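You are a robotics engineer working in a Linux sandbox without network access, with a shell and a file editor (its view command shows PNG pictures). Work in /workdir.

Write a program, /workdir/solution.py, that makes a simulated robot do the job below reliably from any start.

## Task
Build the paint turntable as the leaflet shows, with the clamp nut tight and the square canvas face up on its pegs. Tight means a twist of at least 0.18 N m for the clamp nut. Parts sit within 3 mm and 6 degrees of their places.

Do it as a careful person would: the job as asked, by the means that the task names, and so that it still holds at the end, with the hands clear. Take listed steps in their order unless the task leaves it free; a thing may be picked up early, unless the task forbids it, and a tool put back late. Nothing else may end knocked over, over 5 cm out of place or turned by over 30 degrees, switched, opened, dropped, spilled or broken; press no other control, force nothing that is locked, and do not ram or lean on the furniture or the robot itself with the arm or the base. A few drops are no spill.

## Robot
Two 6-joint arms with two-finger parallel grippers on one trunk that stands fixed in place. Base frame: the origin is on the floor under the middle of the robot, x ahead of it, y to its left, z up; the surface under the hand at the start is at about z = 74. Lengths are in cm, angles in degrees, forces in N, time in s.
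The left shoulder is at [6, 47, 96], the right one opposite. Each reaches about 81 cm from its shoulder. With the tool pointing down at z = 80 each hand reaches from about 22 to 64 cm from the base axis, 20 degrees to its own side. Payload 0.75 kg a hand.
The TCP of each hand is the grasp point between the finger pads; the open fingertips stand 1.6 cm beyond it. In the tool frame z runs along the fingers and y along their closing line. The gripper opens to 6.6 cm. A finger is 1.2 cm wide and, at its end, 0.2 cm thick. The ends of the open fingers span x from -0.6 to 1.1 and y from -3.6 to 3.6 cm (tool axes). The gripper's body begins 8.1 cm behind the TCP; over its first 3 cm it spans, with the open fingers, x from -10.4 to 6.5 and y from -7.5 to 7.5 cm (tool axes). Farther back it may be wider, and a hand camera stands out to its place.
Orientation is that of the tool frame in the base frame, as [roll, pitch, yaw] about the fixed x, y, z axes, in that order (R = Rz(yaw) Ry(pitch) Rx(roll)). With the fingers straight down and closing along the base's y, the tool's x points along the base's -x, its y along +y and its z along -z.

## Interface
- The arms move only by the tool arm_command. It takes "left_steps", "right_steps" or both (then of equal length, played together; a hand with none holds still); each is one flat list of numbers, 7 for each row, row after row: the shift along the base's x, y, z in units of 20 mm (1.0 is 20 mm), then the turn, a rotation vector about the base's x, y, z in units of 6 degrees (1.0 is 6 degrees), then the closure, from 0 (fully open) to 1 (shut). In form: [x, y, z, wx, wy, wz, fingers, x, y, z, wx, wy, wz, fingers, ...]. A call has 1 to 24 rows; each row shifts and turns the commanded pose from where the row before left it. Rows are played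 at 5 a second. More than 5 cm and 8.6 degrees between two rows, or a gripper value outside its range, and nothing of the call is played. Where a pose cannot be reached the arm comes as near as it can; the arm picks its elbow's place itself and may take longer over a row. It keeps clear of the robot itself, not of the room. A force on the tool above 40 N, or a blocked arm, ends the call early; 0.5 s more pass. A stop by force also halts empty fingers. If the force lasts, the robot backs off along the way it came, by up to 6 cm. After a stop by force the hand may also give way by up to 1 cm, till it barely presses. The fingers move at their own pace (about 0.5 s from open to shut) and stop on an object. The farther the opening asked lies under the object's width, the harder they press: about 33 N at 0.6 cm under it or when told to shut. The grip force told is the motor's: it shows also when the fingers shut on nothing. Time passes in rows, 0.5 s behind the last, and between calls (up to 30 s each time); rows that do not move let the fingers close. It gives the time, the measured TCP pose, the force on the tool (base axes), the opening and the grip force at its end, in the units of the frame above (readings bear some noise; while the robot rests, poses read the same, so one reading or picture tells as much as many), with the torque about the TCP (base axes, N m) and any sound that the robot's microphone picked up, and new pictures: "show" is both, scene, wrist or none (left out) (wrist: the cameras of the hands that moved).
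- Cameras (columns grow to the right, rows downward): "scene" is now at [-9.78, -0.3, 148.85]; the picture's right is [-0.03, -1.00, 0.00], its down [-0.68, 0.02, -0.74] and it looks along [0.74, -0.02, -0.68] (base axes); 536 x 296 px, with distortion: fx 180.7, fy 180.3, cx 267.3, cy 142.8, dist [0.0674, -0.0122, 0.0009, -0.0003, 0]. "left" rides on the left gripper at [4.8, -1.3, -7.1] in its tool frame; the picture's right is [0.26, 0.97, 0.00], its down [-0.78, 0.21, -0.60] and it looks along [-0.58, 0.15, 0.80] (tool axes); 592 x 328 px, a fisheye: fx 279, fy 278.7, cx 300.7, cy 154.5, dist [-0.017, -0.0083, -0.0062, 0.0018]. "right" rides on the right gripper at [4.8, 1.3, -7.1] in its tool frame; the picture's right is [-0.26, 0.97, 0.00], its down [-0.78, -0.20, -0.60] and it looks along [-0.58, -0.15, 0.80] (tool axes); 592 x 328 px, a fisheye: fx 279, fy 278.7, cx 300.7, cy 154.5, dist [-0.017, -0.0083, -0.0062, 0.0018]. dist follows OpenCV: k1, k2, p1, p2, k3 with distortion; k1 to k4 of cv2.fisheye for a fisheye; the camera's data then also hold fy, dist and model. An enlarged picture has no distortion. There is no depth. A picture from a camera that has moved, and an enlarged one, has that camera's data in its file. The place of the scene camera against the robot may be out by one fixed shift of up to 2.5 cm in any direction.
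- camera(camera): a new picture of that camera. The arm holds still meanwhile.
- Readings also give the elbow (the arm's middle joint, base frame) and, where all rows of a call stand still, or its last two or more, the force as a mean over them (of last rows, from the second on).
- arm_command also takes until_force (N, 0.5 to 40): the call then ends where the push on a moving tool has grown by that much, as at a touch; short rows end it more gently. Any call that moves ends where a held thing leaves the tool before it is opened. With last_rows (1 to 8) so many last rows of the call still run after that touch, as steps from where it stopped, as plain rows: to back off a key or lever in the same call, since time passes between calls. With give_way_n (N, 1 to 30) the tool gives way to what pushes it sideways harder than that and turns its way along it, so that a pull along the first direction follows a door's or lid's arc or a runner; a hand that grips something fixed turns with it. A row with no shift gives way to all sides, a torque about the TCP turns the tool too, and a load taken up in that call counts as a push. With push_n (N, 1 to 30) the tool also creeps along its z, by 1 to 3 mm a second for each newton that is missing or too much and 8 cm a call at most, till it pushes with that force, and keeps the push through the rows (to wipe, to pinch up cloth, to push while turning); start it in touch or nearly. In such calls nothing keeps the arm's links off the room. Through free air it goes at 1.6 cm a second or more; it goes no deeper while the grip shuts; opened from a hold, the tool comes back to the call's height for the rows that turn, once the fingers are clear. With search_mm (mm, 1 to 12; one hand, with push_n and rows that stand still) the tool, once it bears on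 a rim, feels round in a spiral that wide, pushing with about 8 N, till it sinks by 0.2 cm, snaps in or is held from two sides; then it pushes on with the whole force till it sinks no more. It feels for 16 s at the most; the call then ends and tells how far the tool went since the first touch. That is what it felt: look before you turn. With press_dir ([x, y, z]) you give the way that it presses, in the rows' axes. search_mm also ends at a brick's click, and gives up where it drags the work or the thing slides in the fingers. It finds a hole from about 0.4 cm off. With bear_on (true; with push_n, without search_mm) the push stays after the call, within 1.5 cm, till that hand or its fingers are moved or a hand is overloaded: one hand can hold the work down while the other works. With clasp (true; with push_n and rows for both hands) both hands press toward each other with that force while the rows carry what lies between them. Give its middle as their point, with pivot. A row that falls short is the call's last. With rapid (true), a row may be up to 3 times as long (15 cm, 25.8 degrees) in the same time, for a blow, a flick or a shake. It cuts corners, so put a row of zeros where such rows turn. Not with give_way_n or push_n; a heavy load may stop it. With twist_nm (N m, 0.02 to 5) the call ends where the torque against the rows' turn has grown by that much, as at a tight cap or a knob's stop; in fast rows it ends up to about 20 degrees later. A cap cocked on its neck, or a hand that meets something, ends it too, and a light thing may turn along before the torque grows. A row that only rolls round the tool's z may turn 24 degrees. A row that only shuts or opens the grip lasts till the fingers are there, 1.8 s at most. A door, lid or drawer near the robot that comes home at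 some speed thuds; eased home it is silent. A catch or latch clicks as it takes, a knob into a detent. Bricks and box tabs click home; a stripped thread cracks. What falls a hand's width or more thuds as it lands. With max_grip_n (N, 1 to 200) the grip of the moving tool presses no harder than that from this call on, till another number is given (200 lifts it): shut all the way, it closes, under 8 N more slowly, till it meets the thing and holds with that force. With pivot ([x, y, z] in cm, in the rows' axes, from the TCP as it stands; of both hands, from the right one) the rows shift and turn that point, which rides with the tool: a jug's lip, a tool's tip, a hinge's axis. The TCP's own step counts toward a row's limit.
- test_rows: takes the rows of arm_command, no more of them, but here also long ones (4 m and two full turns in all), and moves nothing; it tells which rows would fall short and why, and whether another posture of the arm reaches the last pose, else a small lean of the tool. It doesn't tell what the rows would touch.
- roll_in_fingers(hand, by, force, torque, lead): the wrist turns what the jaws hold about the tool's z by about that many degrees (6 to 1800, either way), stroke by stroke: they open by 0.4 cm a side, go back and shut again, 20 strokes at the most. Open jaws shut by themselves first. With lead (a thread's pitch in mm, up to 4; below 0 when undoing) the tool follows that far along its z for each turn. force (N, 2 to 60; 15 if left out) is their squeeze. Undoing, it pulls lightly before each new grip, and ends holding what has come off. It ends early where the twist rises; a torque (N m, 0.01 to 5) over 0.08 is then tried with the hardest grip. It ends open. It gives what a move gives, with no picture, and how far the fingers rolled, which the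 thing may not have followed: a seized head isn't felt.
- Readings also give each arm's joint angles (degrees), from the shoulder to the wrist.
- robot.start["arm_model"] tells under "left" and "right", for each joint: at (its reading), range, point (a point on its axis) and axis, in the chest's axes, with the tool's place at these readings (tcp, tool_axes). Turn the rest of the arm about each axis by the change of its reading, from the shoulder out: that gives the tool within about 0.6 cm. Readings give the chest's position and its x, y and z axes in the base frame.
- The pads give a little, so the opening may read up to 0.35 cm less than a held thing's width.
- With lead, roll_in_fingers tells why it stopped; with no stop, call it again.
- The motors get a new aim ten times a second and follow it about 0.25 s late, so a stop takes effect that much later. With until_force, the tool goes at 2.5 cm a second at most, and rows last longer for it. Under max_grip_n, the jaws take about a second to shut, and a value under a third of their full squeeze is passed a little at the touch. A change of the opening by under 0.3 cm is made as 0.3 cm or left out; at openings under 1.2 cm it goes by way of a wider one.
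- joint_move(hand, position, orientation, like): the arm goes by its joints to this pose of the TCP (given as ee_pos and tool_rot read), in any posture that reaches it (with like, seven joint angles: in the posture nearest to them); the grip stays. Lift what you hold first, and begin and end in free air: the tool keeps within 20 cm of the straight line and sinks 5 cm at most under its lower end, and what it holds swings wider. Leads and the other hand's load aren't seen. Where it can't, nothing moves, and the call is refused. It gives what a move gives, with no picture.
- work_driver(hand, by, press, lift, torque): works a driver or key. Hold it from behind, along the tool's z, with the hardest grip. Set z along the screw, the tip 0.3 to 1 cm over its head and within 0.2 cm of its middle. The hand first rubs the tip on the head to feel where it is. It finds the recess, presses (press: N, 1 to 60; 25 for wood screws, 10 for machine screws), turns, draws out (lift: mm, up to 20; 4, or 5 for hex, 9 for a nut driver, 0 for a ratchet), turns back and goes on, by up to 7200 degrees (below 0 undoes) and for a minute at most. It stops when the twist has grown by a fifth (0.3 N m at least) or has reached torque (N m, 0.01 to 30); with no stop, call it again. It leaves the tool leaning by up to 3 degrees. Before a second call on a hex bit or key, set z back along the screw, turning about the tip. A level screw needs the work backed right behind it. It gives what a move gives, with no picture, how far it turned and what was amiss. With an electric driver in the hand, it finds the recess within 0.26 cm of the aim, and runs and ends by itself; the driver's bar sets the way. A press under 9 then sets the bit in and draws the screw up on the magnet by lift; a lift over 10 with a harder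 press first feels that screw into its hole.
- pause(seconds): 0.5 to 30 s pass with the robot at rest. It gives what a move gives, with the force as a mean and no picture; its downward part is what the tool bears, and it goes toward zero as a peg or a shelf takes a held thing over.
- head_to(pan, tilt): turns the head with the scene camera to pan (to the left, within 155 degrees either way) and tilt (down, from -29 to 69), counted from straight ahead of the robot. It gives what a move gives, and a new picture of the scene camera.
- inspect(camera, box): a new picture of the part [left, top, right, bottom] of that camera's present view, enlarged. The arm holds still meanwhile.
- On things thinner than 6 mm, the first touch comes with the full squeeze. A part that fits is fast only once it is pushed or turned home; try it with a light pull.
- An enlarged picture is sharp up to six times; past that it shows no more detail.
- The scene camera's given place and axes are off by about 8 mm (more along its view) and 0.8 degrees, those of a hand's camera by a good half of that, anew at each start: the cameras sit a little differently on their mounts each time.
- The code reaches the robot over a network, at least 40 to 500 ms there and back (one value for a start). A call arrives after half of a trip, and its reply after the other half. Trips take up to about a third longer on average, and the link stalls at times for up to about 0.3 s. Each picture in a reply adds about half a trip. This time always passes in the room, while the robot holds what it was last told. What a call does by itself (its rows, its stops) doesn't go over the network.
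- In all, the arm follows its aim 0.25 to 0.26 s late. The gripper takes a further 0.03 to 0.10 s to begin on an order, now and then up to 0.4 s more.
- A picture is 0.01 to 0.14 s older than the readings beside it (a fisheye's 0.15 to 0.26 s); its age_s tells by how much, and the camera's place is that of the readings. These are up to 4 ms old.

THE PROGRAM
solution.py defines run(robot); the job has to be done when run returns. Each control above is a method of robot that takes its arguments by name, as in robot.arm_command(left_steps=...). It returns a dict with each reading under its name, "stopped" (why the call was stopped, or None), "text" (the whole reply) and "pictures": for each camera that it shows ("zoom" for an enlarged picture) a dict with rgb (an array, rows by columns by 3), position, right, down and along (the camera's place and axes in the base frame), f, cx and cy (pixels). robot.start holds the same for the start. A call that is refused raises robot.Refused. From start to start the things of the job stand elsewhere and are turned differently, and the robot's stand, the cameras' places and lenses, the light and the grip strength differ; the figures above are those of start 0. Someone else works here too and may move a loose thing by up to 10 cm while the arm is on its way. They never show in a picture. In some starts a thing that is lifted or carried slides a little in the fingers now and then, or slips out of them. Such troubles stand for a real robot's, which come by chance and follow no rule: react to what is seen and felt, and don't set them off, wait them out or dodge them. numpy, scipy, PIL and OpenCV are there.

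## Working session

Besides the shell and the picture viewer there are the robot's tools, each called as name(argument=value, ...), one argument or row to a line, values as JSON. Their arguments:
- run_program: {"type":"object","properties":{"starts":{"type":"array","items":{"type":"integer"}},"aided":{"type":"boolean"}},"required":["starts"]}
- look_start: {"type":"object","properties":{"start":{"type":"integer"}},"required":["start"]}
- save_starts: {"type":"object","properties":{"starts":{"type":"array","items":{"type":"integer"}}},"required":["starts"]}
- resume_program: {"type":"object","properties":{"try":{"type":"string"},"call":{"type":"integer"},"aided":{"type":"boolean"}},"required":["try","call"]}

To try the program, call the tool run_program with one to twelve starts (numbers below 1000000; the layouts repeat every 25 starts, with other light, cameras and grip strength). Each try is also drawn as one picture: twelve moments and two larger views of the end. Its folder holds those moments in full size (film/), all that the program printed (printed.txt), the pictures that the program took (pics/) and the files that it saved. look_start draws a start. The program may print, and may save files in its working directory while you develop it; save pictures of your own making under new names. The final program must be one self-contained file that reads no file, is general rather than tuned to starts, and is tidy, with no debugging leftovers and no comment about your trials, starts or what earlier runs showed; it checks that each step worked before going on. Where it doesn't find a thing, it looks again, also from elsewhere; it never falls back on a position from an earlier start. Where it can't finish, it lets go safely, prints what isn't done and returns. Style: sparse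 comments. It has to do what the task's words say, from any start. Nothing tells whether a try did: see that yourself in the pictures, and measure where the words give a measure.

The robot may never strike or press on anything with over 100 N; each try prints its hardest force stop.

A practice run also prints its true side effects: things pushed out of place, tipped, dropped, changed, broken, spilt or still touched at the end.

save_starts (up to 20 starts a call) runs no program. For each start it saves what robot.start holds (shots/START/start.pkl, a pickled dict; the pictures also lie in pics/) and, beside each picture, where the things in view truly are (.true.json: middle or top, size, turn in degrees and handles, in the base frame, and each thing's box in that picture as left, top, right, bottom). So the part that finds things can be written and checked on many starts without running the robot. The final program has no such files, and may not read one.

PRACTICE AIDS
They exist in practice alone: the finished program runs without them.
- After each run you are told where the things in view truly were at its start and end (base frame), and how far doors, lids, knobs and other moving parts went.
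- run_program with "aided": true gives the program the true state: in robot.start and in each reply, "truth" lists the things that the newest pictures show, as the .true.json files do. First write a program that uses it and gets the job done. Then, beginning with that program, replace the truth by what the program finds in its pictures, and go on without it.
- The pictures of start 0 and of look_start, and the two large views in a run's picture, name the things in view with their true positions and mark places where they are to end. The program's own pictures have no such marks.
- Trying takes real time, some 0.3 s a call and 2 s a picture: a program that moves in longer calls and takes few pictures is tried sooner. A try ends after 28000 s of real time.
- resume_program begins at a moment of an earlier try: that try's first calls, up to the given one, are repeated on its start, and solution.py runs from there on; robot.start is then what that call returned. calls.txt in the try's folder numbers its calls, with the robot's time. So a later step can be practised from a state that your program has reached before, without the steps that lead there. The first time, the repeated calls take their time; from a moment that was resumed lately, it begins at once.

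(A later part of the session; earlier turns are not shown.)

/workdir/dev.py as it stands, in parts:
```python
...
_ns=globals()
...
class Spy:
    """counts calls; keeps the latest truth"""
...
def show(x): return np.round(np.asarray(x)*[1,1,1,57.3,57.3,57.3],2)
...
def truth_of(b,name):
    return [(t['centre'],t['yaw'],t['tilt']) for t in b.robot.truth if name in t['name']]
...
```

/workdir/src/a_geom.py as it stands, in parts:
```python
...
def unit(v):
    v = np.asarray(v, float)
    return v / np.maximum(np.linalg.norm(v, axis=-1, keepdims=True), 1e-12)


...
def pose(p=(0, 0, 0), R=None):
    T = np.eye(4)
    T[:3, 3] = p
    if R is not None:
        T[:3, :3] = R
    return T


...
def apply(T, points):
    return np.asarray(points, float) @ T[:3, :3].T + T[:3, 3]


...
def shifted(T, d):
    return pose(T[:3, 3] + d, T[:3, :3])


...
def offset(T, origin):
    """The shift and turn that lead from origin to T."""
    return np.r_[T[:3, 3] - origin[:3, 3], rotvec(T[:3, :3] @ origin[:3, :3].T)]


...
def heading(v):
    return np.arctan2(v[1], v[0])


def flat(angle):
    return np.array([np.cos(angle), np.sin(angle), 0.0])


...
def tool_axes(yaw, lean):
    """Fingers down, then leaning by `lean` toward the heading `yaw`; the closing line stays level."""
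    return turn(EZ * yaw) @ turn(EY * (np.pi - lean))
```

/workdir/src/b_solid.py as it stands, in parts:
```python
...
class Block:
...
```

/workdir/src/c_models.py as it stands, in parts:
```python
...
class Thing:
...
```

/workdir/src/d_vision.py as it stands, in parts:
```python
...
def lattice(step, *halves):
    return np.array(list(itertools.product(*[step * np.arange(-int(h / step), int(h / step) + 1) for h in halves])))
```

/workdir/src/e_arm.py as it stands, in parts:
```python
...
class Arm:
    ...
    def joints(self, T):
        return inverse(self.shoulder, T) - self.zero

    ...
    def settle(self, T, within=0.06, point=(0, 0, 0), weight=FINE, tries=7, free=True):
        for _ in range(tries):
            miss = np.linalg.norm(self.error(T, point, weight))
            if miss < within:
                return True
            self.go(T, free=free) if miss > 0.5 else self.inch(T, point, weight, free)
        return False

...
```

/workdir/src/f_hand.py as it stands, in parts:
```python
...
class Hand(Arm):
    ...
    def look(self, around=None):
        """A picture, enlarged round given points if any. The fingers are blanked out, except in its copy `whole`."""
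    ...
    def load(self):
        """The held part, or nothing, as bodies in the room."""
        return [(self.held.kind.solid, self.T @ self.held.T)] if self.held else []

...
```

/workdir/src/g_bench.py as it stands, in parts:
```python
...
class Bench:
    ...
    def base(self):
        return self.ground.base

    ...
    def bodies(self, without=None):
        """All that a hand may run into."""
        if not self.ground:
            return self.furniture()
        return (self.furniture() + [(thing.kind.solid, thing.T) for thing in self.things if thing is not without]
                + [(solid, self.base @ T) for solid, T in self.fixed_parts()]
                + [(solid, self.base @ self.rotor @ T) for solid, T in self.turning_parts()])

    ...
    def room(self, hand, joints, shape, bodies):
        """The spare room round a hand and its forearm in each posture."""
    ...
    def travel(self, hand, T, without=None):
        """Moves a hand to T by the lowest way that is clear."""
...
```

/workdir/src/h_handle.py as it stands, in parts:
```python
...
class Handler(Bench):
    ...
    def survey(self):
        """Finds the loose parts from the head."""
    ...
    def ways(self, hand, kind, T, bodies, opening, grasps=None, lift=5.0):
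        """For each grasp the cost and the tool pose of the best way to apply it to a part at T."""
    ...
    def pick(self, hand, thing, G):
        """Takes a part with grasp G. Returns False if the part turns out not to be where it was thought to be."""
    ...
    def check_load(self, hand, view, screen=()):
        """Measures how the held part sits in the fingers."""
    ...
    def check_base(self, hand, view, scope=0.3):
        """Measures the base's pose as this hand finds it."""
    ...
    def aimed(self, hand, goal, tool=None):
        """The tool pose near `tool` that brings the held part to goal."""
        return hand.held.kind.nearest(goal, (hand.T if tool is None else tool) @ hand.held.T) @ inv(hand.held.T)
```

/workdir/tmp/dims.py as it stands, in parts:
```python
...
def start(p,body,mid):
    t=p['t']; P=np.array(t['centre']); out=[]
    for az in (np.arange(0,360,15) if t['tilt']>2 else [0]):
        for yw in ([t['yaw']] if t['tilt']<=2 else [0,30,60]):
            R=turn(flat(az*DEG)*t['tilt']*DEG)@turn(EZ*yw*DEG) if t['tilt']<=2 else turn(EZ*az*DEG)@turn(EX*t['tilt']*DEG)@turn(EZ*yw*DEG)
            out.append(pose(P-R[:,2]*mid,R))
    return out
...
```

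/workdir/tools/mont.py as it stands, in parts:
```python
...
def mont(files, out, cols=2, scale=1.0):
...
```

```bash
cd /workdir; cat src/f_hand.py src/g_bench.py src/h_handle.py
```

```text
def filled(a, b, step):
    """Points all over the faces of a box."""
    axes = [np.linspace(lo, hi, int(np.ceil((hi - lo) / step)) + 1) for lo, hi in zip(a, b)]
    points = np.array(list(itertools.product(*axes)))
    return points[(np.isclose(points, a) | np.isclose(points, b)).any(1)]


HAND_BOXES = [((-3.2, -7.5, -11.1), (2.4, 7.5, -8.1)), ((-10.5, -2.3, -13.5), (-6, 2.3, -8.1)),
              ((3.2, -2.8, -9.5), (6.5, 2.8, -6.3)), ((-6, -2.5, -16), (3, 2.5, -11.1))]
HAND_POINTS = np.vstack([filled(a, b, 1.9) for a, b in HAND_BOXES])
HAND_MODEL = Solid([Block(a, b) for a, b in HAND_BOXES] + [Round(-24, -16, 4), Block((-3, -6, -8), (2.2, 6, -1))])


class Hand(Arm):
    """An arm with its camera and its load."""

    def __init__(self, robot, name):
        super().__init__(robot, name)
        self.mount, self.held = np.eye(4), None
        self.lens = View(robot.start["pictures"][name])
        self.lens.T = inv(self.told) @ self.lens.T

    def snap(self, box=None):
        """A picture with the camera's pose in the tool's frame."""
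        if box is None:
            view = View(self.robot.camera(camera=self.name)["pictures"][self.name])
        else:
            view = View(self.robot.inspect(camera=self.name, box=[int(v) for v in box])["pictures"]["zoom"])
        view.T = self.mount @ inv(self.told) @ view.T
        return view

    def look(self, around=None):
        """A picture, enlarged round given points if any. The fingers are blanked out, except in its copy `whole`."""
        box = None
        if around is not None:
            uv = self.lens.pixels(apply(inv(self.T @ self.mount), around))
            half = np.clip(np.ptp(uv, axis=0).max() / 2 + 15, 60, self.lens.height / 2)
            middle = np.clip((uv.min(0) + uv.max(0)) / 2, half, np.array([self.lens.width, self.lens.height]) - half)
            box = np.r_[middle - half, middle + half]
        view = self.snap(box)
        mask = np.zeros_like(view.blind)
        for corners in finger_corners(self.gap, -1) + finger_corners(self.gap, 1):
            points = apply(inv(view.T), np.vstack([np.linspace(a, b, 12) for a, b in itertools.combinations(corners, 2)]))
            uv = view.project(points[points[:, 2] > 0.3]).clip(-4000, 4000)
            cv2.fillConvexPoly(mask, cv2.convexHull(np.rint(uv).astype(np.int32)), 1)
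        view.T = self.T @ view.T
        view.whole = copy.copy(view)
        view.maps, view.blind = {}, view.blind | cv2.dilate(mask, np.ones((int(view.f[0] / 130) * 2 + 1,) * 2, np.uint8))
        return view

    def find_mount(self):
        """Finds where the camera truly sits by the fingers in its pictures."""
        views, left = [], (self.lens.width - self.lens.height) // 2
        for gap in (2.6, 4.6, OPENING):
            self.fingers(gap)
            self.rest()
            views.append(self.snap([left, 0, left + self.lens.height, self.lens.height]))
            views[-1].body = Fingers(self.gap)
        starts = search(views[1], views[1].body, [np.eye(4)], lattice(0.12, 1, 0.8, 1), 3, 6)
        fit = max((Fit(views, None, T, [0.4] * 3 + [0.008] * 3, (8, 4), prior=np.eye(4)) for T in starts), key=lambda f: f.score)
        self.mount = inv(fit.T) @ self.mount
        return fit.score

    def shape(self, gap, tips=0.0):
        """Points on the gripper, each with the room it needs."""
        parts = [(HAND_POINTS, 0.6), (np.outer([-17, -20, -22], EZ), 4.0)]
        for blade, root in (finger_corners(gap, -1), finger_corners(gap, 1)):
            points = np.vstack([np.linspace(blade[a], blade[b], 12) for a, b in ((0, 4), (1, 5), (2, 7), (3, 6))])
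            parts += [(points, tips + 0.08 * (1.7 - points[:, 2])), (root, 0.4)]
        return np.vstack([np.c_[points, np.broadcast_to(room, len(points))] for points, room in parts])

    def load(self):
        """The held part, or nothing, as bodies in the room."""
        return [(self.held.kind.solid, self.T @ self.held.T)] if self.held else []

    def finger_bodies(self):
        return [(Solid([Hull(corners) for side in (-1, 1) for corners in finger_corners(self.gap, side)]), self.T)]

    def gripping(self, width):
        return width - 0.5 < self.gap < width + 0.3


# ---------------------------------------------------------------- the workplace

def clearance(points, bodies):
    """For each set of points (x, y, z, room needed), how much more room than needed the bodies leave it."""
    flat_points = points.reshape(-1, 4)
    least = np.full(len(flat_points), 4.0)
    columns = np.ascontiguousarray(flat_points.T)
    for solid, T in bodies:
        corners = apply(T, solid.bounds.corners)
        near = np.ones(len(least), bool)
        for k in range(3):
            near &= (columns[k] + columns[3] > corners[:, k].min() - 3) & (columns[k] - columns[3] < corners[:, k].max() + 3)
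        if near.any():
            least[near] = np.minimum(least[near], solid.distance(apply(inv(T), flat_points[near, :3])) - flat_points[near, 3])
    return least.reshape(points.shape[:-1]).min(-1)


class Bench:
    """Knows where everything stands, and moves the hands clear of it."""

    def __init__(self, robot):
        self.robot = robot
        self.hands = self.left, self.right = Hand(robot, "left"), Hand(robot, "right")
        self.ground, self.leaflet, self.head, self.wide = None, None, np.eye(4), None
        self.things, self.on_base, self.on_rotor = [], [], []
        self.rotor = pose(EZ * (BOSS + 1.0))

    @property
    def base(self):
        return self.ground.base

    def furniture(self):
        room = [(PLATFORM_MODEL, pose()), (TABLE_MODEL, pose())]
        if self.ground:
            board = self.ground.board
            room += [(BOARD_MODEL, board), (SIDE_WALL_MODEL, board), (LEAFLET_MODEL, self.leaflet)]
            room += [(HOLDER_MODEL, board @ pose([-12.4, 20.6 + 4.7 * k, 0])) for k in range(4)]
        return room

    def fixed_parts(self):
        return BASE.members + [(thing.kind.solid, thing.T) for thing in self.on_base]

    def turning_parts(self):
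        return [(thing.kind.solid, thing.T) for thing in self.on_rotor]

    def bodies(self, without=None):
        """All that a hand may run into."""
        if not self.ground:
            return self.furniture()
        return (self.furniture() + [(thing.kind.solid, thing.T) for thing in self.things if thing is not without]
                + [(solid, self.base @ T) for solid, T in self.fixed_parts()]
                + [(solid, self.base @ self.rotor @ T) for solid, T in self.turning_parts()])

    def other(self, hand):
        return self.right if hand is self.left else self.left

    def room(self, hand, joints, shape, bodies):
        """The spare room round a hand and its forearm in each posture."""
        sets = []
        for q in joints:
            T = forward(hand.shoulder, q + hand.zero)
            forearm = np.linspace(apply(T, -HAND * EZ), elbow(hand.shoulder, q + hand.zero), 8)
            sets.append(np.vstack([np.c_[apply(T, shape[:, :3]), shape[:, 3]], np.c_[forearm, np.full(8, 4.0)]]))
        return clearance(np.array(sets), bodies)

    def raised(self, hand, T, z):
        """Joint angles for T lifted to height z and drawn in as far as the reach demands."""
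        T = shifted(T, EZ * max(z - T[2, 3], 0))
        wrist = apply(T, -HAND * EZ) - hand.shoulder
        spare = np.sqrt(max(58.8 ** 2 - wrist[2] ** 2, 100)) - np.hypot(*wrist[:2])
        return hand.joints(shifted(T, flat(heading(wrist)) * min(spare, 0)))

    def line(self, hand, a, b):
        way = offset(forward(hand.shoulder, b), forward(hand.shoulder, a))
        n = int(max(np.linalg.norm(way[:3]) / 3.2, np.linalg.norm(way[3:]) / (7 * DEG), np.abs(b - a).max() / (7 * DEG))) + 1
        return list(np.linspace(a, b, n + 1)[1:])

    def travel(self, hand, T, without=None):
        """Moves a hand to T by the lowest way that is clear."""
        goal, shape, other = hand.joints(T), hand.shape(hand.gap), self.other(hand)
        if hand.strain(goal) > 1:
            raise Trouble(f"the {hand.name} hand cannot get there")
        if hand.held:
            cloud = apply(hand.held.T, hand.held.kind.cloud)
            shape = np.vstack([shape, np.c_[cloud, np.zeros(len(cloud))]])
        bodies = self.bodies(without) + [(HAND_MODEL, other.T)] + other.load()
        start, best = hand.T, None
        for rise in (None, 0, 3, 6, 10, 15, 21):
            stops = [] if rise is None else [self.raised(hand, S, max(start[2, 3], T[2, 3]) + rise) for S in (start, T)]
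            stops = [hand.read] + stops + [goal]
            path = [q for a, b in zip(stops, stops[1:]) if np.abs(b - a).max() > 1e-6 for q in self.line(hand, a, b) + [b]]
            checked = [hand.read] + [q for a, b in zip([hand.read] + path, path) for q in ((a + b) / 2, b)]
            spare = self.room(hand, checked, shape, bodies)
            places = np.array([forward(hand.shoulder, q)[:3, 3] for q in checked])
            needed = np.min([spare[k] + 0.2 * np.linalg.norm(places - places[k], axis=1) for k in (0, -1)], axis=0)
            lack = (np.minimum(needed, 1.6) - spare).max()
            if (np.array(checked) < JOINT_LOW).any() or (np.array(checked) > JOINT_HIGH).any():
                continue
            if best is None or lack < best[0] - 0.1:
                best = lack, path, spare.min() - min(spare[0], spare[-1], 0.3)
            if lack < 0.25:
                break
        if best is None or best[2] < -0.25:
            raise Trouble(f"no clear way for the {hand.name} hand")
        if best[1]:
            hand.follow(best[1][:-1])

    def park(self, *hands):
        for hand in hands or self.hands:
            T = pose([27, hand.side * 46, 112], tool_axes(-hand.side * 8 * DEG, 0))
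            if np.linalg.norm(offset(hand.T, T)[:3]) > 5:
                self.travel(hand, T)

    def overview(self, points=None):
        """A picture from the head, enlarged round given points if any."""
        if points is None:
            view = View(self.robot.camera(camera="scene")["pictures"]["scene"])
        else:
            uv = self.wide.pixels(apply(inv(self.head), points))
            box = np.r_[uv.min(0).clip(0), np.minimum(uv.max(0), [self.wide.width, self.wide.height])]
            view = View(self.robot.inspect(camera="scene", box=[int(v) for v in box])["pictures"]["zoom"])
        view.T = self.head @ view.T
        return view

    def find_station(self):
        """Finds base, board, rack and leaflet from the head."""
        for hand in self.hands:
            hand.follow(self.line(hand, hand.read, self.raised(hand, hand.T, 108)))
        self.park()
        for pan, tilt in ((0, 46), (-12, 52), (12, 40)):
            self.wide = View(self.robot.head_to(pan=pan, tilt=tilt)["pictures"]["scene"])
            guess = bluest_square(self.wide)
            view = self.overview(apply(guess, Block((-20, -47, 0), (20, 47, 6)).corners))
            starts = search(view, STATION, [guess @ spin(a * DEG) for a in range(-8, 9, 2)], lattice(0.4, 3, 3, 2.1), 2, 4)
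            fit = max((Fit([view], STATION, T, [2, 2, 2, 0.03, 0.03, 0.03], (6, 3, 3)) for T in starts), key=lambda f: f.score)
            if fit.score > 0.55:
                break
        else:
            raise Trouble("the base was not found")
        self.ground = Ground(level(fit.T, BOARD))
        self.head = self.base @ inv(fit.T)
        view = self.overview()
        starts = search(view, LEAFLET_MODEL, [self.base @ pose([26, 0, TABLE - BOARD]) @ spin(a * DEG) for a in range(-24, 25, 3)],
                        lattice(1, 8, 22, 0), 1, 3)
        self.leaflet = max((Fit([view], LEAFLET_MODEL, T, [2, 2, 0.01, 0.001, 0.001, 0.1], (4, 3)) for T in starts),
                           key=lambda f: f.score).T
        self.things = [Thing(WALL, self.base @ T) for T in RACKED_WALLS] + [Thing(CANVAS, self.base @ RACKED_CANVAS)]

    def find_mount(self, hand):
        """Shows the fingers to their camera before a bright background."""
        for place, yaw in (((-4, 30), 0), ((0, 22), 35), ((-8, 36), -20)):
            T = pose([*apply(self.base, [place[0], place[1] * hand.side, 0])[:2], 100], tool_axes(-hand.side * yaw * DEG, 0))
            self.travel(hand, forward(hand.shoulder, self.raised(hand, T, 100) + hand.zero))
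            hand.mount = np.eye(4)
            if hand.find_mount() > 0.55:
                return
        raise Trouble(f"the {hand.name} hand's camera does not find the fingers")

    def sight_station(self, hand):
        """The station's pose in the tool's frame, looked for within all that the arm may be off."""
        view = hand.look()
        eye = pose(view.T[:3, 3])
        poses = [eye @ pose(R=turn(w)) @ inv(eye) @ self.base for w in lattice(3.5 * DEG, *[7.1 * DEG] * 3)[::2]]
        for halves in ((2, 2, 1), (6, 6, 3)):
            starts = search(view, COARSE_STATION, poses, lattice(1.0, *halves), 6, 5)
            fit = max((Fit([view], COARSE_STATION, T, [2, 2, 2, 0.1, 0.1, 0.1], (14, 6)) for T in starts), key=lambda f: f.score)
            fit = Fit([view], STATION, fit.T, [2, 2, 2, 0.1, 0.1, 0.1], (5, 3))
            if fit.score > 0.55 and fit.count > 500:
                return inv(hand.T) @ fit.T
        return None

    def calibrate(self):
        """Finds what each joint's reading lacks, and the station's true place, from several views of it."""
        sightings = []
        for hand in self.hands:
            self.find_mount(hand)
            for back, aside, height, swivel, lean in ((20, 0, 100, 0, 5), (12, 10, 98, -45, 0), (12, -8, 98, 40, 20),
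                                                      (32, 6, 100, -10, 25), (22, -16, 101, 35, 0)):
                way = heading(self.base[:3, 3] - hand.shoulder)
                place = self.base[:3, 3] - flat(way) * back - flat(way + np.pi / 2) * aside * hand.side
                T = pose([*place[:2], height], tool_axes(way - hand.side * swivel * DEG, lean * DEG))
                self.travel(hand, forward(hand.shoulder, self.raised(hand, T, height) + hand.zero))
                seen = self.sight_station(hand)
                if seen is not None:
                    sightings.append((hand, hand.read, seen))
                    self.adjust(sightings)
            if sum(sighting[0] is hand for sighting in sightings) < 3:
                raise Trouble(f"the {hand.name} hand's camera does not find the base")
            self.park(hand)

    def adjust(self, sightings):
        def misses(x):
            board = pose([x[0], x[1], BOARD], turn(EZ * x[2]))
            zeros = dict(zip(self.hands, x[3:].reshape(2, 6)))
            errors = [offset(forward(hand.shoulder, q + zeros[hand]) @ seen, board) / np.repeat([0.15, 0.25 * DEG], 3)
                      for hand, q, seen in sightings]
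            return np.r_[np.concatenate(errors), x[3:] / (np.tile([1.5, 1.5, 1.5, 3, 3, 5], 2) * DEG), (x[:3] - start[:3]) / [3, 3, 0.03]]

        start = np.r_[self.base[:2, 3], heading(self.base[:3, 0]), self.left.zero, self.right.zero]
        x = least_squares(misses, start, loss="soft_l1", f_scale=2, x_scale="jac").x
        self.left.zero, self.right.zero = x[3:].reshape(2, 6)
        move = pose([x[0], x[1], BOARD], turn(EZ * x[2])) @ inv(self.base)
        self.ground, self.leaflet, self.head = Ground(move @ self.base), move @ self.leaflet, move @ self.head
        for thing in self.things:
            thing.T = move @ thing.T


# ---------------------------------------------------------------- taking and setting down

class Handler(Bench):
    """Finds loose parts, takes them and sets them down."""

    def blinds(self):
        """What may hide a loose part from a camera."""
        return Group([(PLATFORM_MODEL, pose()), (LEAFLET_MODEL, self.leaflet)]
                     + [(solid, self.base @ T) for solid, T in self.fixed_parts()[1:]]
                     + [(solid, self.base @ self.rotor @ T) for solid, T in self.turning_parts()]
                     + [(thing.kind.solid, thing.T) for thing in self.things if thing.kind not in LOOSE])

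    def wanted(self, kind):
        return kind.count - sum(thing.kind is kind for thing in self.on_base + self.on_rotor)

    def survey(self):
        """Finds the loose parts from the head."""
        self.park()
        found = []
        for x, y in itertools.product((-10, 12), (12, 42)):
            centre, halves = apply(self.ground.board, [x, y, 0]), np.array([14, 19])
            view = self.overview(centre + Block(np.r_[-halves, -1], np.r_[halves, 3]).corners)
            plan = Plan(view, centre, halves, self.ground, self.blinds())
            found += [thing for kind in LOOSE if self.wanted(kind) for thing in plan.find(kind, 3 + kind.count)]
        self.things = [thing for thing in self.things if thing.kind not in LOOSE] + sort_out(found, self.wanted)

    def spot(self, hand, thing, scope):
        """Looks for a part within `scope` of where it was, and notes where it is."""
        kind = thing.kind
        halves = np.full(2, scope + kind.radius + 2.5)
        view = hand.look(thing.middle + Block(np.r_[1 - halves, -1], np.r_[halves - 1, 1]).corners if scope < 4 and not kind.long else None)
        plan = Plan(view, thing.middle, halves, self.ground, self.blinds(), 0.08 if scope < 4 and not kind.long else 0.12)
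        found = [other for other in plan.find(kind, 4) if np.linalg.norm(other.middle - thing.middle) < scope and other.score > 0.25]
        self.last_view = view
        if found:
            best = max(found, key=lambda other: other.score - 0.03 * np.linalg.norm(other.middle - thing.middle))
            thing.T, thing.score = kind.nearest(best.T, thing.T), best.score
        return bool(found)

    def ways(self, hand, kind, T, bodies, opening, grasps=None, lift=5.0):
        """For each grasp the cost and the tool pose of the best way to apply it to a part at T."""
        grasps = kind.grasps if grasps is None else grasps
        tools = [T @ S @ G for G in grasps for S in kind.turns]
        joints = [hand.joints(tool) for tool in tools]
        cost = np.array([3 * hand.strain(q) if hand.strain(q) <= 1 else np.inf for q in joints])
        cost += [1.5 * (1 + tool[2, 2]) + 0.1 * abs(q[5]) for tool, q in zip(tools, joints)]
        shape = hand.shape(min(kind.width + opening, OPENING))
        floors = [body for body in bodies if body[0] in (TABLE_MODEL, BOARD_MODEL, PLATE_MODEL)]
        others = [body for body in bodies if body[0] not in (TABLE_MODEL, BOARD_MODEL, PLATE_MODEL)] + [(kind.solid, T)]
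        for rise in (0, lift / 2, lift):
            some = np.flatnonzero(np.isfinite(cost))
            if len(some):
                postures = [hand.joints(shifted(tools[i], EZ * rise)) for i in some]
                spare = self.room(hand, postures, shape, others)
                low = self.room(hand, postures, shape, floors) if rise == 0 else 1
                cost[some] += ramp(spare, 0.7, 0) + 6 * ramp(low, 0.04, -0.12)
                cost[some[(np.minimum(spare, low) < -0.12) | (np.array([hand.strain(q) for q in postures]) > 1)]] = np.inf
        cost = cost.reshape(len(grasps), -1)
        return cost.min(1), [tools[i * cost.shape[1] + k] for i, k in enumerate(cost.argmin(1))]

    def pick(self, hand, thing, G):
        """Takes a part with grasp G. Returns False if the part turns out not to be where it was thought to be."""
        kind, tool = thing.kind, None
        for height, scope in ((6.5, 3.0), (2.2, 1.2)):
            for opening in (2.0, 1.2):
                cost, tools = self.ways(hand, kind, thing.T, self.bodies(thing), opening, [G])
                if np.isfinite(cost[0]):
                    break
            else:
                return False
            tool = tools[0] if tool is None or offset(tools[0], tool)[3:].std() > 0 else tool
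            hand.closure = 1 - min(kind.width + opening, OPENING) / OPENING
            self.travel(hand, shifted(tool, EZ * height))
            before = thing.T
            if not (self.spot(hand, thing, scope) or self.spot(hand, thing, 13)):
                raise Trouble(f"the {kind.name} is not where it was")
            if np.linalg.norm(thing.T[:3, 3] - before[:3, 3]) > scope or angle_between(thing.T[:3, 2], before[:3, 2]) > 25 * DEG:
                return False
        tool = thing.T @ inv(before) @ tool
        hand.go(tool, step=1.2, free=False)
        hand.settle(tool, 0.15, weight=(1, 1, 1.5, 1, 1, 1), tries=4, free=False)
        hand.fingers(0)
        if not hand.gripping(kind.width):
            raise Trouble(f"the fingers missed the {kind.name}")
        self.things.remove(thing)
        hand.held = Thing(kind, inv(tool) @ thing.T)
        hand.go(shifted(hand.T, EZ * 4.5), step=1.5)
        self.check_load(hand, self.load_view(hand))
        return True

    def load_view(self, hand):
        return hand.look(None if hand.held.kind.long else apply(hand.T @ hand.held.T, hand.held.kind.solid.bounds.corners * 1.3))

    def check_load(self, hand, view, screen=()):
        """Measures how the held part sits in the fingers."""
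        kind, T = hand.held.kind, hand.T @ hand.held.T
        if not hand.gripping(kind.width):
            hand.held = None
            raise Trouble(f"the {kind.name} slipped out of the fingers")
        screen = Group(hand.finger_bodies() + list(screen))
        pad = hand.T @ pose([0.2, 0, 1.1])
        starts = [pad @ pose(R=turn(EY * a * DEG)) @ inv(pad) @ T for a in (-16, -8, 0, 8, 16)]
        starts = [T] + search(view.whole, kind.solid, starts, lattice(0.1, 0.7, 0, 0.7) @ pad[:3, :3].T, int(view.f[0] / 150) + 1, 3, screen)
        sigma = play(pad, T, [0.4, 0.04, 0.4, 0.025, 0.2, 0.025])
        fit = max((Fit([view.whole], kind.solid, S, sigma, (int(view.f[0] / 70) + 4, 4), T, screen) for S in starts), key=lambda f: f.score)
        hand.held = Thing(kind, inv(hand.T) @ fit.T, fit.score)
        self.last_view = view
        return fit.score

    def check_base(self, hand, view, scope=0.3):
        """Measures the base's pose as this hand finds it."""
        body = Group(self.fixed_parts())
        screen = Group(hand.load() + [(solid, self.base @ self.rotor @ T) for solid, T in self.turning_parts()])
        starts = [self.base] + search(view, body, [self.base], lattice(0.15, *[scope] * 3), 3, 2, screen)
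        fit = max((Fit([view], body, T, [0.4, 0.4, 0.4, 0.015, 0.015, 0.015], (8, 4), self.base, screen) for T in starts), key=lambda f: f.score)
        if fit.score > 0.4:
            self.ground.base = fit.T
        return fit.score

    def aimed(self, hand, goal, tool=None):
        """The tool pose near `tool` that brings the held part to goal."""
        return hand.held.kind.nearest(goal, (hand.T if tool is None else tool) @ hand.held.T) @ inv(hand.held.T)
```

```bash
cd /workdir; cat dev.py; cat solution.py; ls runs/021_start0; cat runs/021_start0/printed.txt | tail -40
```

```text
import glob, pickle, sys, json, os
_ns=globals()
for _f in sorted(glob.glob('/workdir/src/*.py')): exec(compile(open(_f).read(),_f,'exec'),_ns)
from tools.mont import mont
np.set_printoptions(precision=2,suppress=True,linewidth=200)
def draw(view,body,T,scale=1,screen=None,im=None,col=(0,255,0),gamma=0.7):
    if im is None:
        im=(255*(view.rgb[...,::-1]/255.)**gamma).astype(np.uint8); im=cv2.resize(np.ascontiguousarray(im),None,fx=scale,fy=scale,interpolation=cv2.INTER_CUBIC)
    if body is None: return im
    t=Trace(view,body,T,3,screen)
    if len(t.uv):
        m=t.misses(T,1.0)[1]
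        for u,k in zip(t.uv,m):
            cv2.circle(im,tuple(int(v) for v in ((u+0.5)*scale-0.5)*16),12,col if k>0.3 else (0,0,255),-1,cv2.LINE_AA,4)
    return im
def loadpic(path):
    p=json.load(open(path[:-4]+'.json')); p['rgb']=np.ascontiguousarray(cv2.imread(path)[...,::-1]); return p
def readpose(r,h): return pose(r[h+'_ee_pos'],Rotation.from_euler('xyz',r[h+'_tool_rot'],degrees=True).as_matrix())
from scipy.spatial import cKDTree
def tune(make,x0,obs,sig,rounds=4,reaches=(6,3),sx=0.3,prior=None):
    """joint fit of model parameters x and the poses; obs=[[views],T,*extra]; make(x,*extra)->body"""
    x=np.array(x0,float); x0=x.copy(); sig=np.asarray(sig,float)
    for it in range(rounds):
        A=np.diag(np.ones(len(x))/np.asarray(sx)**2); g=-A@(x-x0); sc=[]; memo={}
        def mk(k,ex):
            if (k,tuple(ex)) not in memo:
                xx=x.copy()
                if k>=0: xx[k]+=1e-4
                memo[k,tuple(ex)]=make(xx,*ex)
            return memo[k,tuple(ex)]
        def raw(b,eye): return np.vstack([p.edges(eye,b.step) for p in b.pieces]+b.marks)
        for o in obs:
            ex=o[2:] 
            for v in o[0]:
                if hasattr(v,'ex'): v.body=mk(-1,v.ex)
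            F=Fit(o[0],mk(-1,getattr(o[0][0],'ex',ex)),o[1],sig,reaches[-1:] if it else reaches,prior=prior); o[1]=F.T; sc.append(F.score)
            Js=[];Ms=[];Ws=[]
            for v in o[0]:
                ex=getattr(v,'ex',ex)
                t=Trace(v,mk(-1,ex),F.T,reaches[0])
                if not len(t.uv): continue
                miss,match=t.misses(F.T,max(0.9,reaches[0]*0.5*0.6**it)); J=t.slopes(F.T); eye=apply(inv(F.T),v.T[:3,3])
                e0=raw(mk(-1,ex),eye); K=[]; i0=cKDTree(e0[:,:3]).query(t.local)[1]
                for k in range(len(x)):
                    e1=raw(mk(k,ex),eye)
                    dd,i1=cKDTree(e1*[1,1,1,.01,.01,.01]).query(e0[i0]*[1,1,1,.01,.01,.01])
                    d=((v.pixels(apply(F.T,e1[i1,:3]))-t.uv)*t.normal).sum(1)*1e4
                    K.append(np.where(dd<2e-3,d,0))
                Js.append(np.c_[J,np.array(K).T]); Ms.append(miss); Ws.append(match)
            if not Js: continue
            J=np.vstack(Js); m=np.hstack(Ms); w=np.hstack(Ws)
            H=J.T@(J*w[:,None]); b=J.T@(w*m); H[:6,:6]+=np.diag(1/sig**2); b[:6]-=0 if prior is None else offset(F.T,prior)/sig**2
            S=H[6:,:6]@np.linalg.inv(H[:6,:6]); A+=H[6:,6:]-S@H[:6,6:]; g+=b[6:]-S@b[:6]
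        x=x+np.linalg.solve(A,g)
    print('x',np.round(x,3).tolist(),'\nsd',np.round(np.sqrt(np.diag(np.linalg.inv(A))),3).tolist(),'\nscore',np.mean(sc))
    return x

import time
class Spy:
    """counts calls; keeps the latest truth"""
    def __init__(self,robot,n=0): self._r=robot; self.n=n; self.start=robot.start; self.Refused=robot.Refused; self.clock=robot.start.get('clock',0); self.truth=robot.start.get('truth',[]); self.log=[]
    def __getattr__(self,k):
        f=getattr(self._r,k)
        def g(**kw):
            r=f(**kw); self.n+=1; self.clock=r.get('clock',self.clock); self.truth=r.get('truth',self.truth)
            if 'left_ee_pos' in r or 'right_ee_pos' in r: self.log.append((k,kw,{a:b for a,b in r.items() if a not in('pictures','truth')}))
            if r.get('stopped'): print('   STOP',self.n,r['stopped'])
            if 'sound' in r and r['sound']: print('   SOUND',self.n,r['sound'])
            return r
        return g
def save(b,tag):
    rb=b.robot; b.robot=None
    for h in b.hands: h.robot=None
    pickle.dump((rb.n,b),open(f'state_{tag}.pkl','wb'))
    b.robot=rb
    for h in b.hands: h.robot=rb
    print('## checkpoint',tag,'call',rb.n,'clock',rb.clock)
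def restore(robot,path):
    n,b=pickle.load(open(path,'rb')); b.robot=Spy(robot,n)
    for h in b.hands: h.robot=b.robot
    return b
def show(x): return np.round(np.asarray(x)*[1,1,1,57.3,57.3,57.3],2)
def watch(cls,name,fmt):
    f=getattr(cls,name)
    def g(self,*a,**k):
        t=time.time(); r=f(self,*a,**k); print('  ',name,fmt(self,a,r),'%.1fs'%(time.time()-t)); return r
    setattr(cls,name,g)

def truth_of(b,name):
    return [(t['centre'],t['yaw'],t['tilt']) for t in b.robot.truth if name in t['name']]
def keep(view,tag,*bodies,scale=1):
    im=draw(view,None,None,scale)
    for s,T in bodies: draw(getattr(view,'whole',view),s,T,scale,im=im)
    cv2.imwrite(f'dbg_{tag}.jpg',im)
import sys,time; sys.path.insert(0,'/workdir')
from dev import *
N=[0]
def f_spot(s,a,r):
    N[0]+=1; keep(s.last_view,'%02d'%N[0],(a[1].kind.solid,a[1].T)); return r,a[1].middle.round(2),round(angle_between(a[1].T[:3,2],EZ)/DEG,1),round(a[1].score,2)
def f_load(s,a,r):
    N[0]+=1; keep(s.last_view,'%02d'%N[0],*a[0].load()); return round(r,2),a[0].gap,apply(a[0].held.T,[0,0,0]).round(2),a[0].held.T[:3,2].round(3)
watch(Handler,'spot',f_spot); watch(Handler,'check_load',f_load)
watch(Handler,'check_base',lambda s,a,r:(round(r,2),show(offset(s.base,s.ground.board))))
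watch(Arm,'settle',lambda s,a,r:(r,show(offset(s.T,a[0]))))
def run(robot):
    b=restore(robot,'/workdir/runs/020_start0/state_cal.pkl'); b.__class__=Handler
    b.things=[Thing(WALL, b.base @ T) for T in RACKED_WALLS] + [Thing(CANVAS, b.base @ RACKED_CANVAS)]
    b.survey(); print([(t.kind.name,t.middle.round(1)) for t in b.things[5:]])
    h=b.left; th=[t for t in b.things if t.kind is BEARING][0]; seat=pose(EZ*BOSS)
    c1,t1=b.ways(h,BEARING,th.T,b.bodies(th),2.0); c2,t2=b.ways(h,BEARING,b.base@seat,b.bodies(th),1.0); print(c1,c2)
    k=(c1+c2).argmin(); print(b.pick(h,th,BEARING.grasps[k]),'planned',apply(inv(BEARING.grasps[k]),[0,0,0]))
    tool=b.aimed(h,b.base@seat,t2[k]); b.travel(h,shifted(tool,EZ*4.5))
    for dz in (3.3,):
        v=h.look(); b.check_load(h,v); b.check_base(h,v); keep(v,'base',(BASE,b.base),scale=2)
        tool=b.aimed(h,b.base@seat); h.settle(shifted(tool,EZ*dz),0.08,h.held.T[:3,3])
    v=h.look(); b.check_load(h,v); b.check_base(h,v); tool=b.aimed(h,b.base@seat); print(show(offset(h.T,tool)))
    for dz in (2.3,1,0,-0.3):
        h.go(shifted(tool,EZ*dz),step=1,free=False); print(dz,show(offset(h.T,tool)),h.reply['left_contact_force'])
    h.fingers(4.4); h.go(shifted(h.T,EZ*5)); v=h.look(); keep(v,'end',(BEARING_MODEL,b.base@seat),scale=2); print(truth_of(b,'bearing'))
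calls.txt
dbg_01.jpg
dbg_02.jpg
dbg_03.jpg
dbg_04.jpg
dbg_05.jpg
dbg_base.jpg
dbg_end.jpg
film
film.png
pics
printed.txt
solution.py
[('yellow arm', array([51.4, 29.1, 75.5])), ('washer', array([44. , 15.7, 75.1])), ('peg', array([48.9, 14.6, 77. ])), ('thrust bearing', array([30.5, 18.2, 75.3])), ('peg', array([61.7, 32.5, 77. ])), ('peg', array([29.2, 28. , 77. ])), ('hub', array([40.5, 24.9, 77.6])), ('peg', array([40.4, 19.9, 77. ])), ('blue arm', array([56.9, 26.5, 75.5])), ('clamp nut', array([63.6, 27.5, 75.3]))]
[1.22 0.79 0.48 0.24 0.09 0.4  0.51 0.37 0.53 1.14 4.89] [2.44 3.28  inf  inf  inf  inf 3.53 2.3  2.06 2.71 2.87]
   spot (True, array([30.73, 18.21, 75.33]), np.float64(1.0), np.float64(0.66)) 1.6s
   spot (True, array([30.79, 18.24, 75.39]), np.float64(0.2), np.float64(0.57)) 0.9s
   settle (True, array([ 0.04, -0.03,  0.08, -0.07, -0.13,  0.07])) 0.0s
   check_load (np.float64(0.85), 3.0, array([0.79, 0.03, 1.8 ]), array([-0.57,  0.01, -0.82])) 0.1s
True planned [0.7  0.   1.92]
   check_load (np.float64(0.84), 3.0, array([0.9 , 0.  , 1.88]), array([-0.55,  0.01, -0.84])) 0.1s
   check_base (np.float64(0.66), array([ 0.25, -0.21,  0.16,  0.19, -0.06,  0.35])) 0.2s
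   settle (True, array([-0.02,  0.03,  0.16,  0.02, -0.25, -0.19])) 1.8s
   check_load (np.float64(0.82), 3.0, array([0.92, 0.04, 1.88]), array([-0.55,  0.01, -0.84])) 0.1s
   check_base (np.float64(0.65), array([ 0.24, -0.18,  0.17,  0.19, -0.16,  0.26])) 0.2s
[ 0.    0.05  3.45  0.03 -0.12 -0.  ]
2.3 [ 0.    0.02  2.49 -0.2  -0.17  0.15] [-0.8, 1.9, -1.4]
1 [ 0.38 -0.22  1.76 -0.41 -0.78  0.04] [1.1, -1.8, 6.0]
0 [ 0.37 -0.21  1.06 -1.   -0.85 -0.19] [0.5, -0.3, 1.9]
-0.3 [ 0.35 -0.16  0.23 -0.65 -0.6   0.28] [1.8, -1.6, 1.8]
[([45.9, -4.0, 79.5], 136.0, 14)]
```

```bash
cd /workdir; python -c "
from tools.mont import mont
r='runs/021_start0/'
mont([r+'dbg_03.jpg',r+'dbg_05.jpg',r+'dbg_base.jpg',r+'dbg_end.jpg'],'tmp/m.png',2,1)
import cv2; im=cv2.imread('tmp/m.png'); print(im.shape)
"; cat tools/mont.py; cat runs/021_start0/calls.txt | tail -30 | cut -c1-200
```

```text
(1312, 2368, 3)
import sys, cv2, numpy as np
def mont(files, out, cols=2, scale=1.0):
    ims=[cv2.imread(f) if isinstance(f,str) else f for f in files]
    ims=[cv2.resize(i,None,fx=scale,fy=scale,interpolation=cv2.INTER_CUBIC if scale>1 else cv2.INTER_AREA) for i in ims]
    for i,f in zip(ims,files):
        if isinstance(f,str): cv2.putText(i,f.split('/')[-1][:-4],(3,12),0,0.4,(0,255,255),1)
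    h=max(i.shape[0] for i in ims); w=max(i.shape[1] for i in ims)
    rows=(len(ims)+cols-1)//cols
    M=np.zeros((rows*h,cols*w,3),np.uint8)
    for k,i in enumerate(ims):
        M[k//cols*h:k//cols*h+i.shape[0],k%cols*w:k%cols*w+i.shape[1]]=i
    cv2.imwrite(out,M)
if __name__=='__main__':
    mont(sys.argv[4:],sys.argv[1],int(sys.argv[2]),float(sys.argv[3]))
43 86.5 s arm_command
44 86.8 s camera
45 93.0 s arm_command
46 93.3 s camera
47 100.1 s arm_command
48 100.3 s camera
49 105.8 s arm_command
50 106.0 s inspect
51 108.3 s inspect
52 111.1 s inspect
53 112.9 s inspect
54 119.6 s arm_command
55 119.8 s inspect
56 121.9 s arm_command
57 122.1 s inspect
58 124.1 s arm_command
59 125.6 s arm_command
60 127.7 s arm_command
61 128.0 s inspect
62 132.2 s arm_command
63 132.4 s camera
64 134.4 s arm_command
65 134.6 s camera
66 136.8 s arm_command
67 138.6 s arm_command
68 140.3 s arm_command
69 142.1 s arm_command
70 143.6 s arm_command
71 145.3 s arm_command
72 145.5 s camera
```

View /workdir/tmp/m.png

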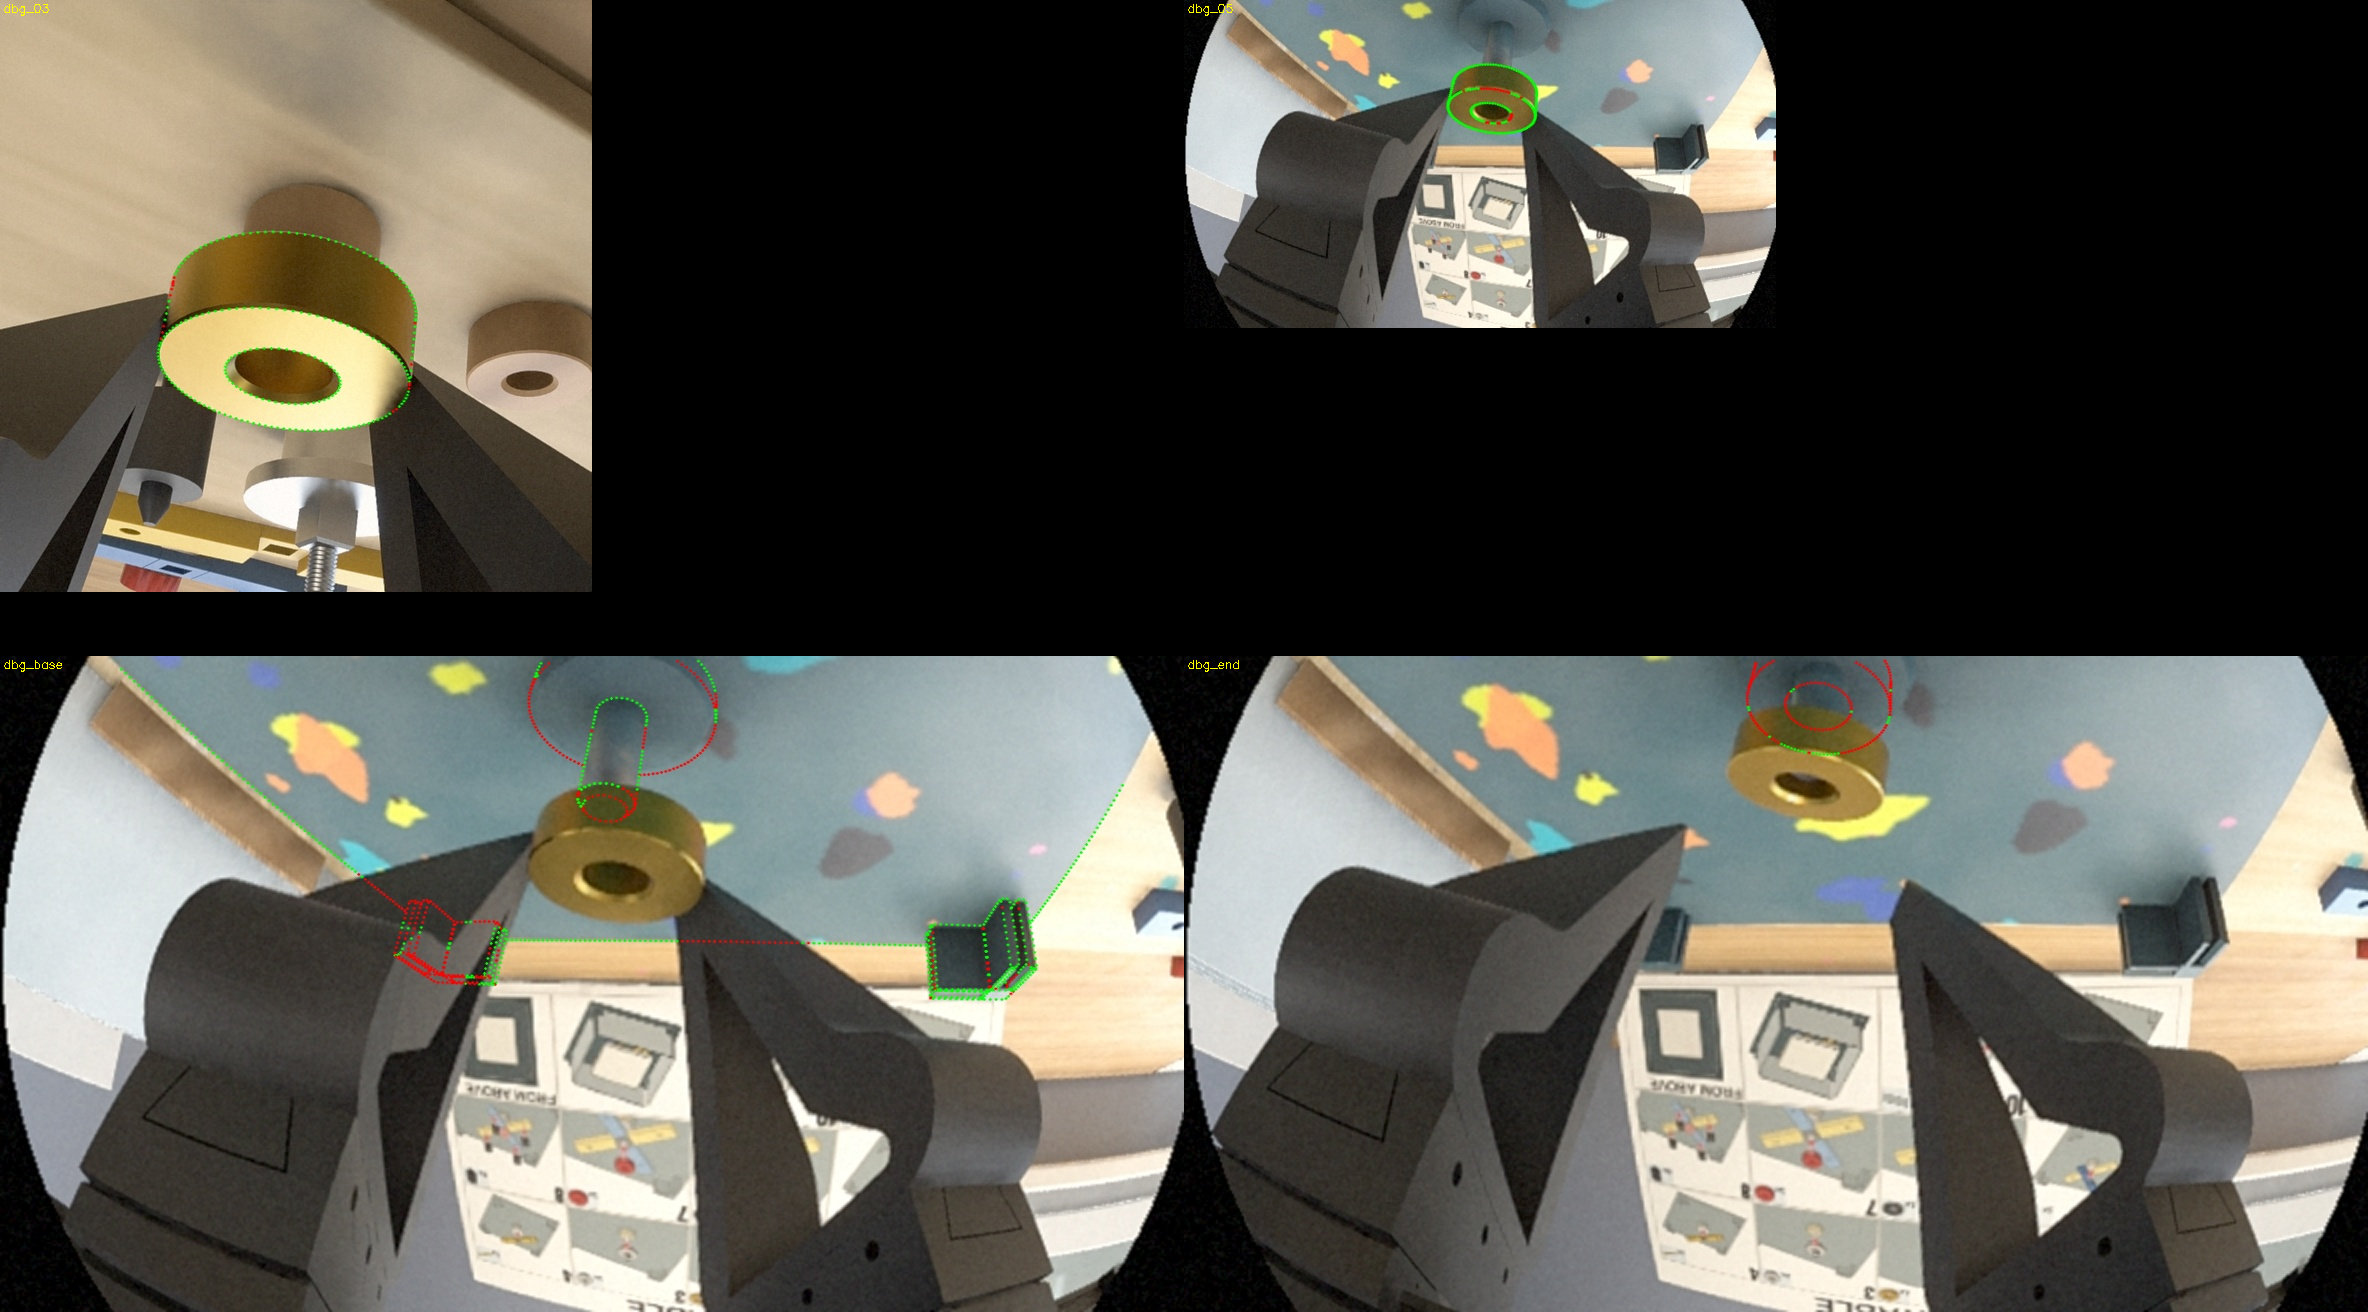

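```bash
cd /workdir; python - <<'E'
import re
s=open('dev.py').read()
old=s[s.index("def save(b,tag):"):s.index("def show(x)")]
new='''def _named(): return {k:v for k,v in _ns.items() if k.isupper() and isinstance(v,(Kind,Solid,Group))}
class _P(pickle.Pickler):
    def persistent_id(s,o):
        if isinstance(o,Spy): return 'ROBOT'
        if isinstance(o,(Kind,Solid,Group)): return next((k for k,v in _named().items() if v is o),None)
class _U(pickle.Unpickler):
    def persistent_load(s,k): return s.spy if k=='ROBOT' else _ns[k]
def save(b,tag):
    b.last_view=None
    _P(open(f'state_{tag}.pkl','wb')).dump((b.robot.n,b))
    print('## checkpoint',tag,'call',b.robot.n,'clock',b.robot.clock)
def restore(robot,path,cls=None):
    u=_U(open(path,'rb')); u.spy=Spy(robot); u.spy.n,b=u.load()
    if b.robot is None:
        b.robot=u.spy
        for h in b.hands: h.robot=u.spy
        b.things=[Thing(WALL, b.base @ T) for T in RACKED_WALLS] + [Thing(CANVAS, b.base @ RACKED_CANVAS)]
    if cls:
        fresh=cls(u.spy) if 'left' in robot.start.get('pictures',{}) and 0 else None
        b.__class__=cls
    return b
'''
s=s.replace(old,new); open('dev.py','w').write(s)
s=open('src/h_handle.py').read()
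s=s.replace("tool = tools[0] if tool is None or offset(tools[0], tool)[3:].std() > 0 else tool","tool = tools[0]").replace("kind, tool = thing.kind, None","kind = thing.kind")
s+='''    def vantage(self, hand, point, across, bodies, distances=(17, 21, 26)):
        """The best tool pose from which this hand's camera sees a point at right angles to the direction `across`."""
        camera, options = hand.mount @ hand.lens.T, []
        ray = camera[:3, :3] @ unit([0, -0.25, 1])
        for yaw, lean, distance in itertools.product(range(-100, 101, 10), (20, 32, 44, 56), distances):
            R = tool_axes(yaw * DEG, lean * DEG)
            eye = point - R @ ray * distance
            T = pose(eye - R @ camera[:3, 3], R)
            strain = hand.strain(hand.joints(T))
            if strain < 0.8:
                options.append((strain + 3 * abs(flat(heading(R @ ray)) @ across) + 0.03 * distance + 0.01 * abs(lean - 44), T, eye))
        shape, seen = hand.shape(OPENING), point + lattice(1.5, 1.5, 1.5, 0) + 0.2 * EZ
        for _, T, eye in sorted(options, key=lambda option: option[0]):
            if self.room(hand, [hand.joints(T)], shape, bodies)[0] > 1.5:
                return T
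        return None

'''
open('src/h_handle.py','w').write(s)
E
cat > solution.py <<'E'
import sys,time; sys.path.insert(0,'/workdir')
from dev import *
def run(robot):
    b=restore(robot,'/workdir/runs/020_start0/state_cal.pkl',Handler)
    b.survey()
    h=b.left; th=[t for t in b.things if t.kind is BEARING][0]; seat=pose(EZ*BOSS)
    c1,t1=b.ways(h,BEARING,th.T,b.bodies(th),2.0); c2,t2=b.ways(h,BEARING,b.base@seat,b.bodies(th),1.0)
    k=(c1+c2).argmin(); b.pick(h,th,BEARING.grasps[k])
    tool=b.aimed(h,b.base@seat,t2[k]); b.travel(h,shifted(tool,EZ*4.5))
    o=b.right; eye=apply(h.T@h.mount,h.lens.T[:3,3]); P=apply(b.base,[0,0,SPINDLE])
    T=b.vantage(o,P,flat(heading(P-eye)),b.bodies()+[(HAND_MODEL,h.T)]); print(T.round(2)); b.travel(o,T)
    v=h.look(); b.check_load(h,v); b.check_base(h,v)
    tool=b.aimed(h,b.base@seat); h.settle(shifted(tool,EZ*3.2),0.08,h.held.T[:3,3])
    save(b,'hover')
    D={}
    for hand in b.hands:
        D[hand.name]=hand.look(); D[hand.name+'z']=hand.look(P+Block((-2.5,-2.5,-3.5),(2.5,2.5,2)).corners)
    D.update(base=b.base,part=h.T@h.held.T,truth=b.robot.truth)
    pickle.dump(D,open('D.pkl','wb')); print(truth_of(b,'bearing'),truth_of(b,'base'))
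E
```

```text
(no output)
```

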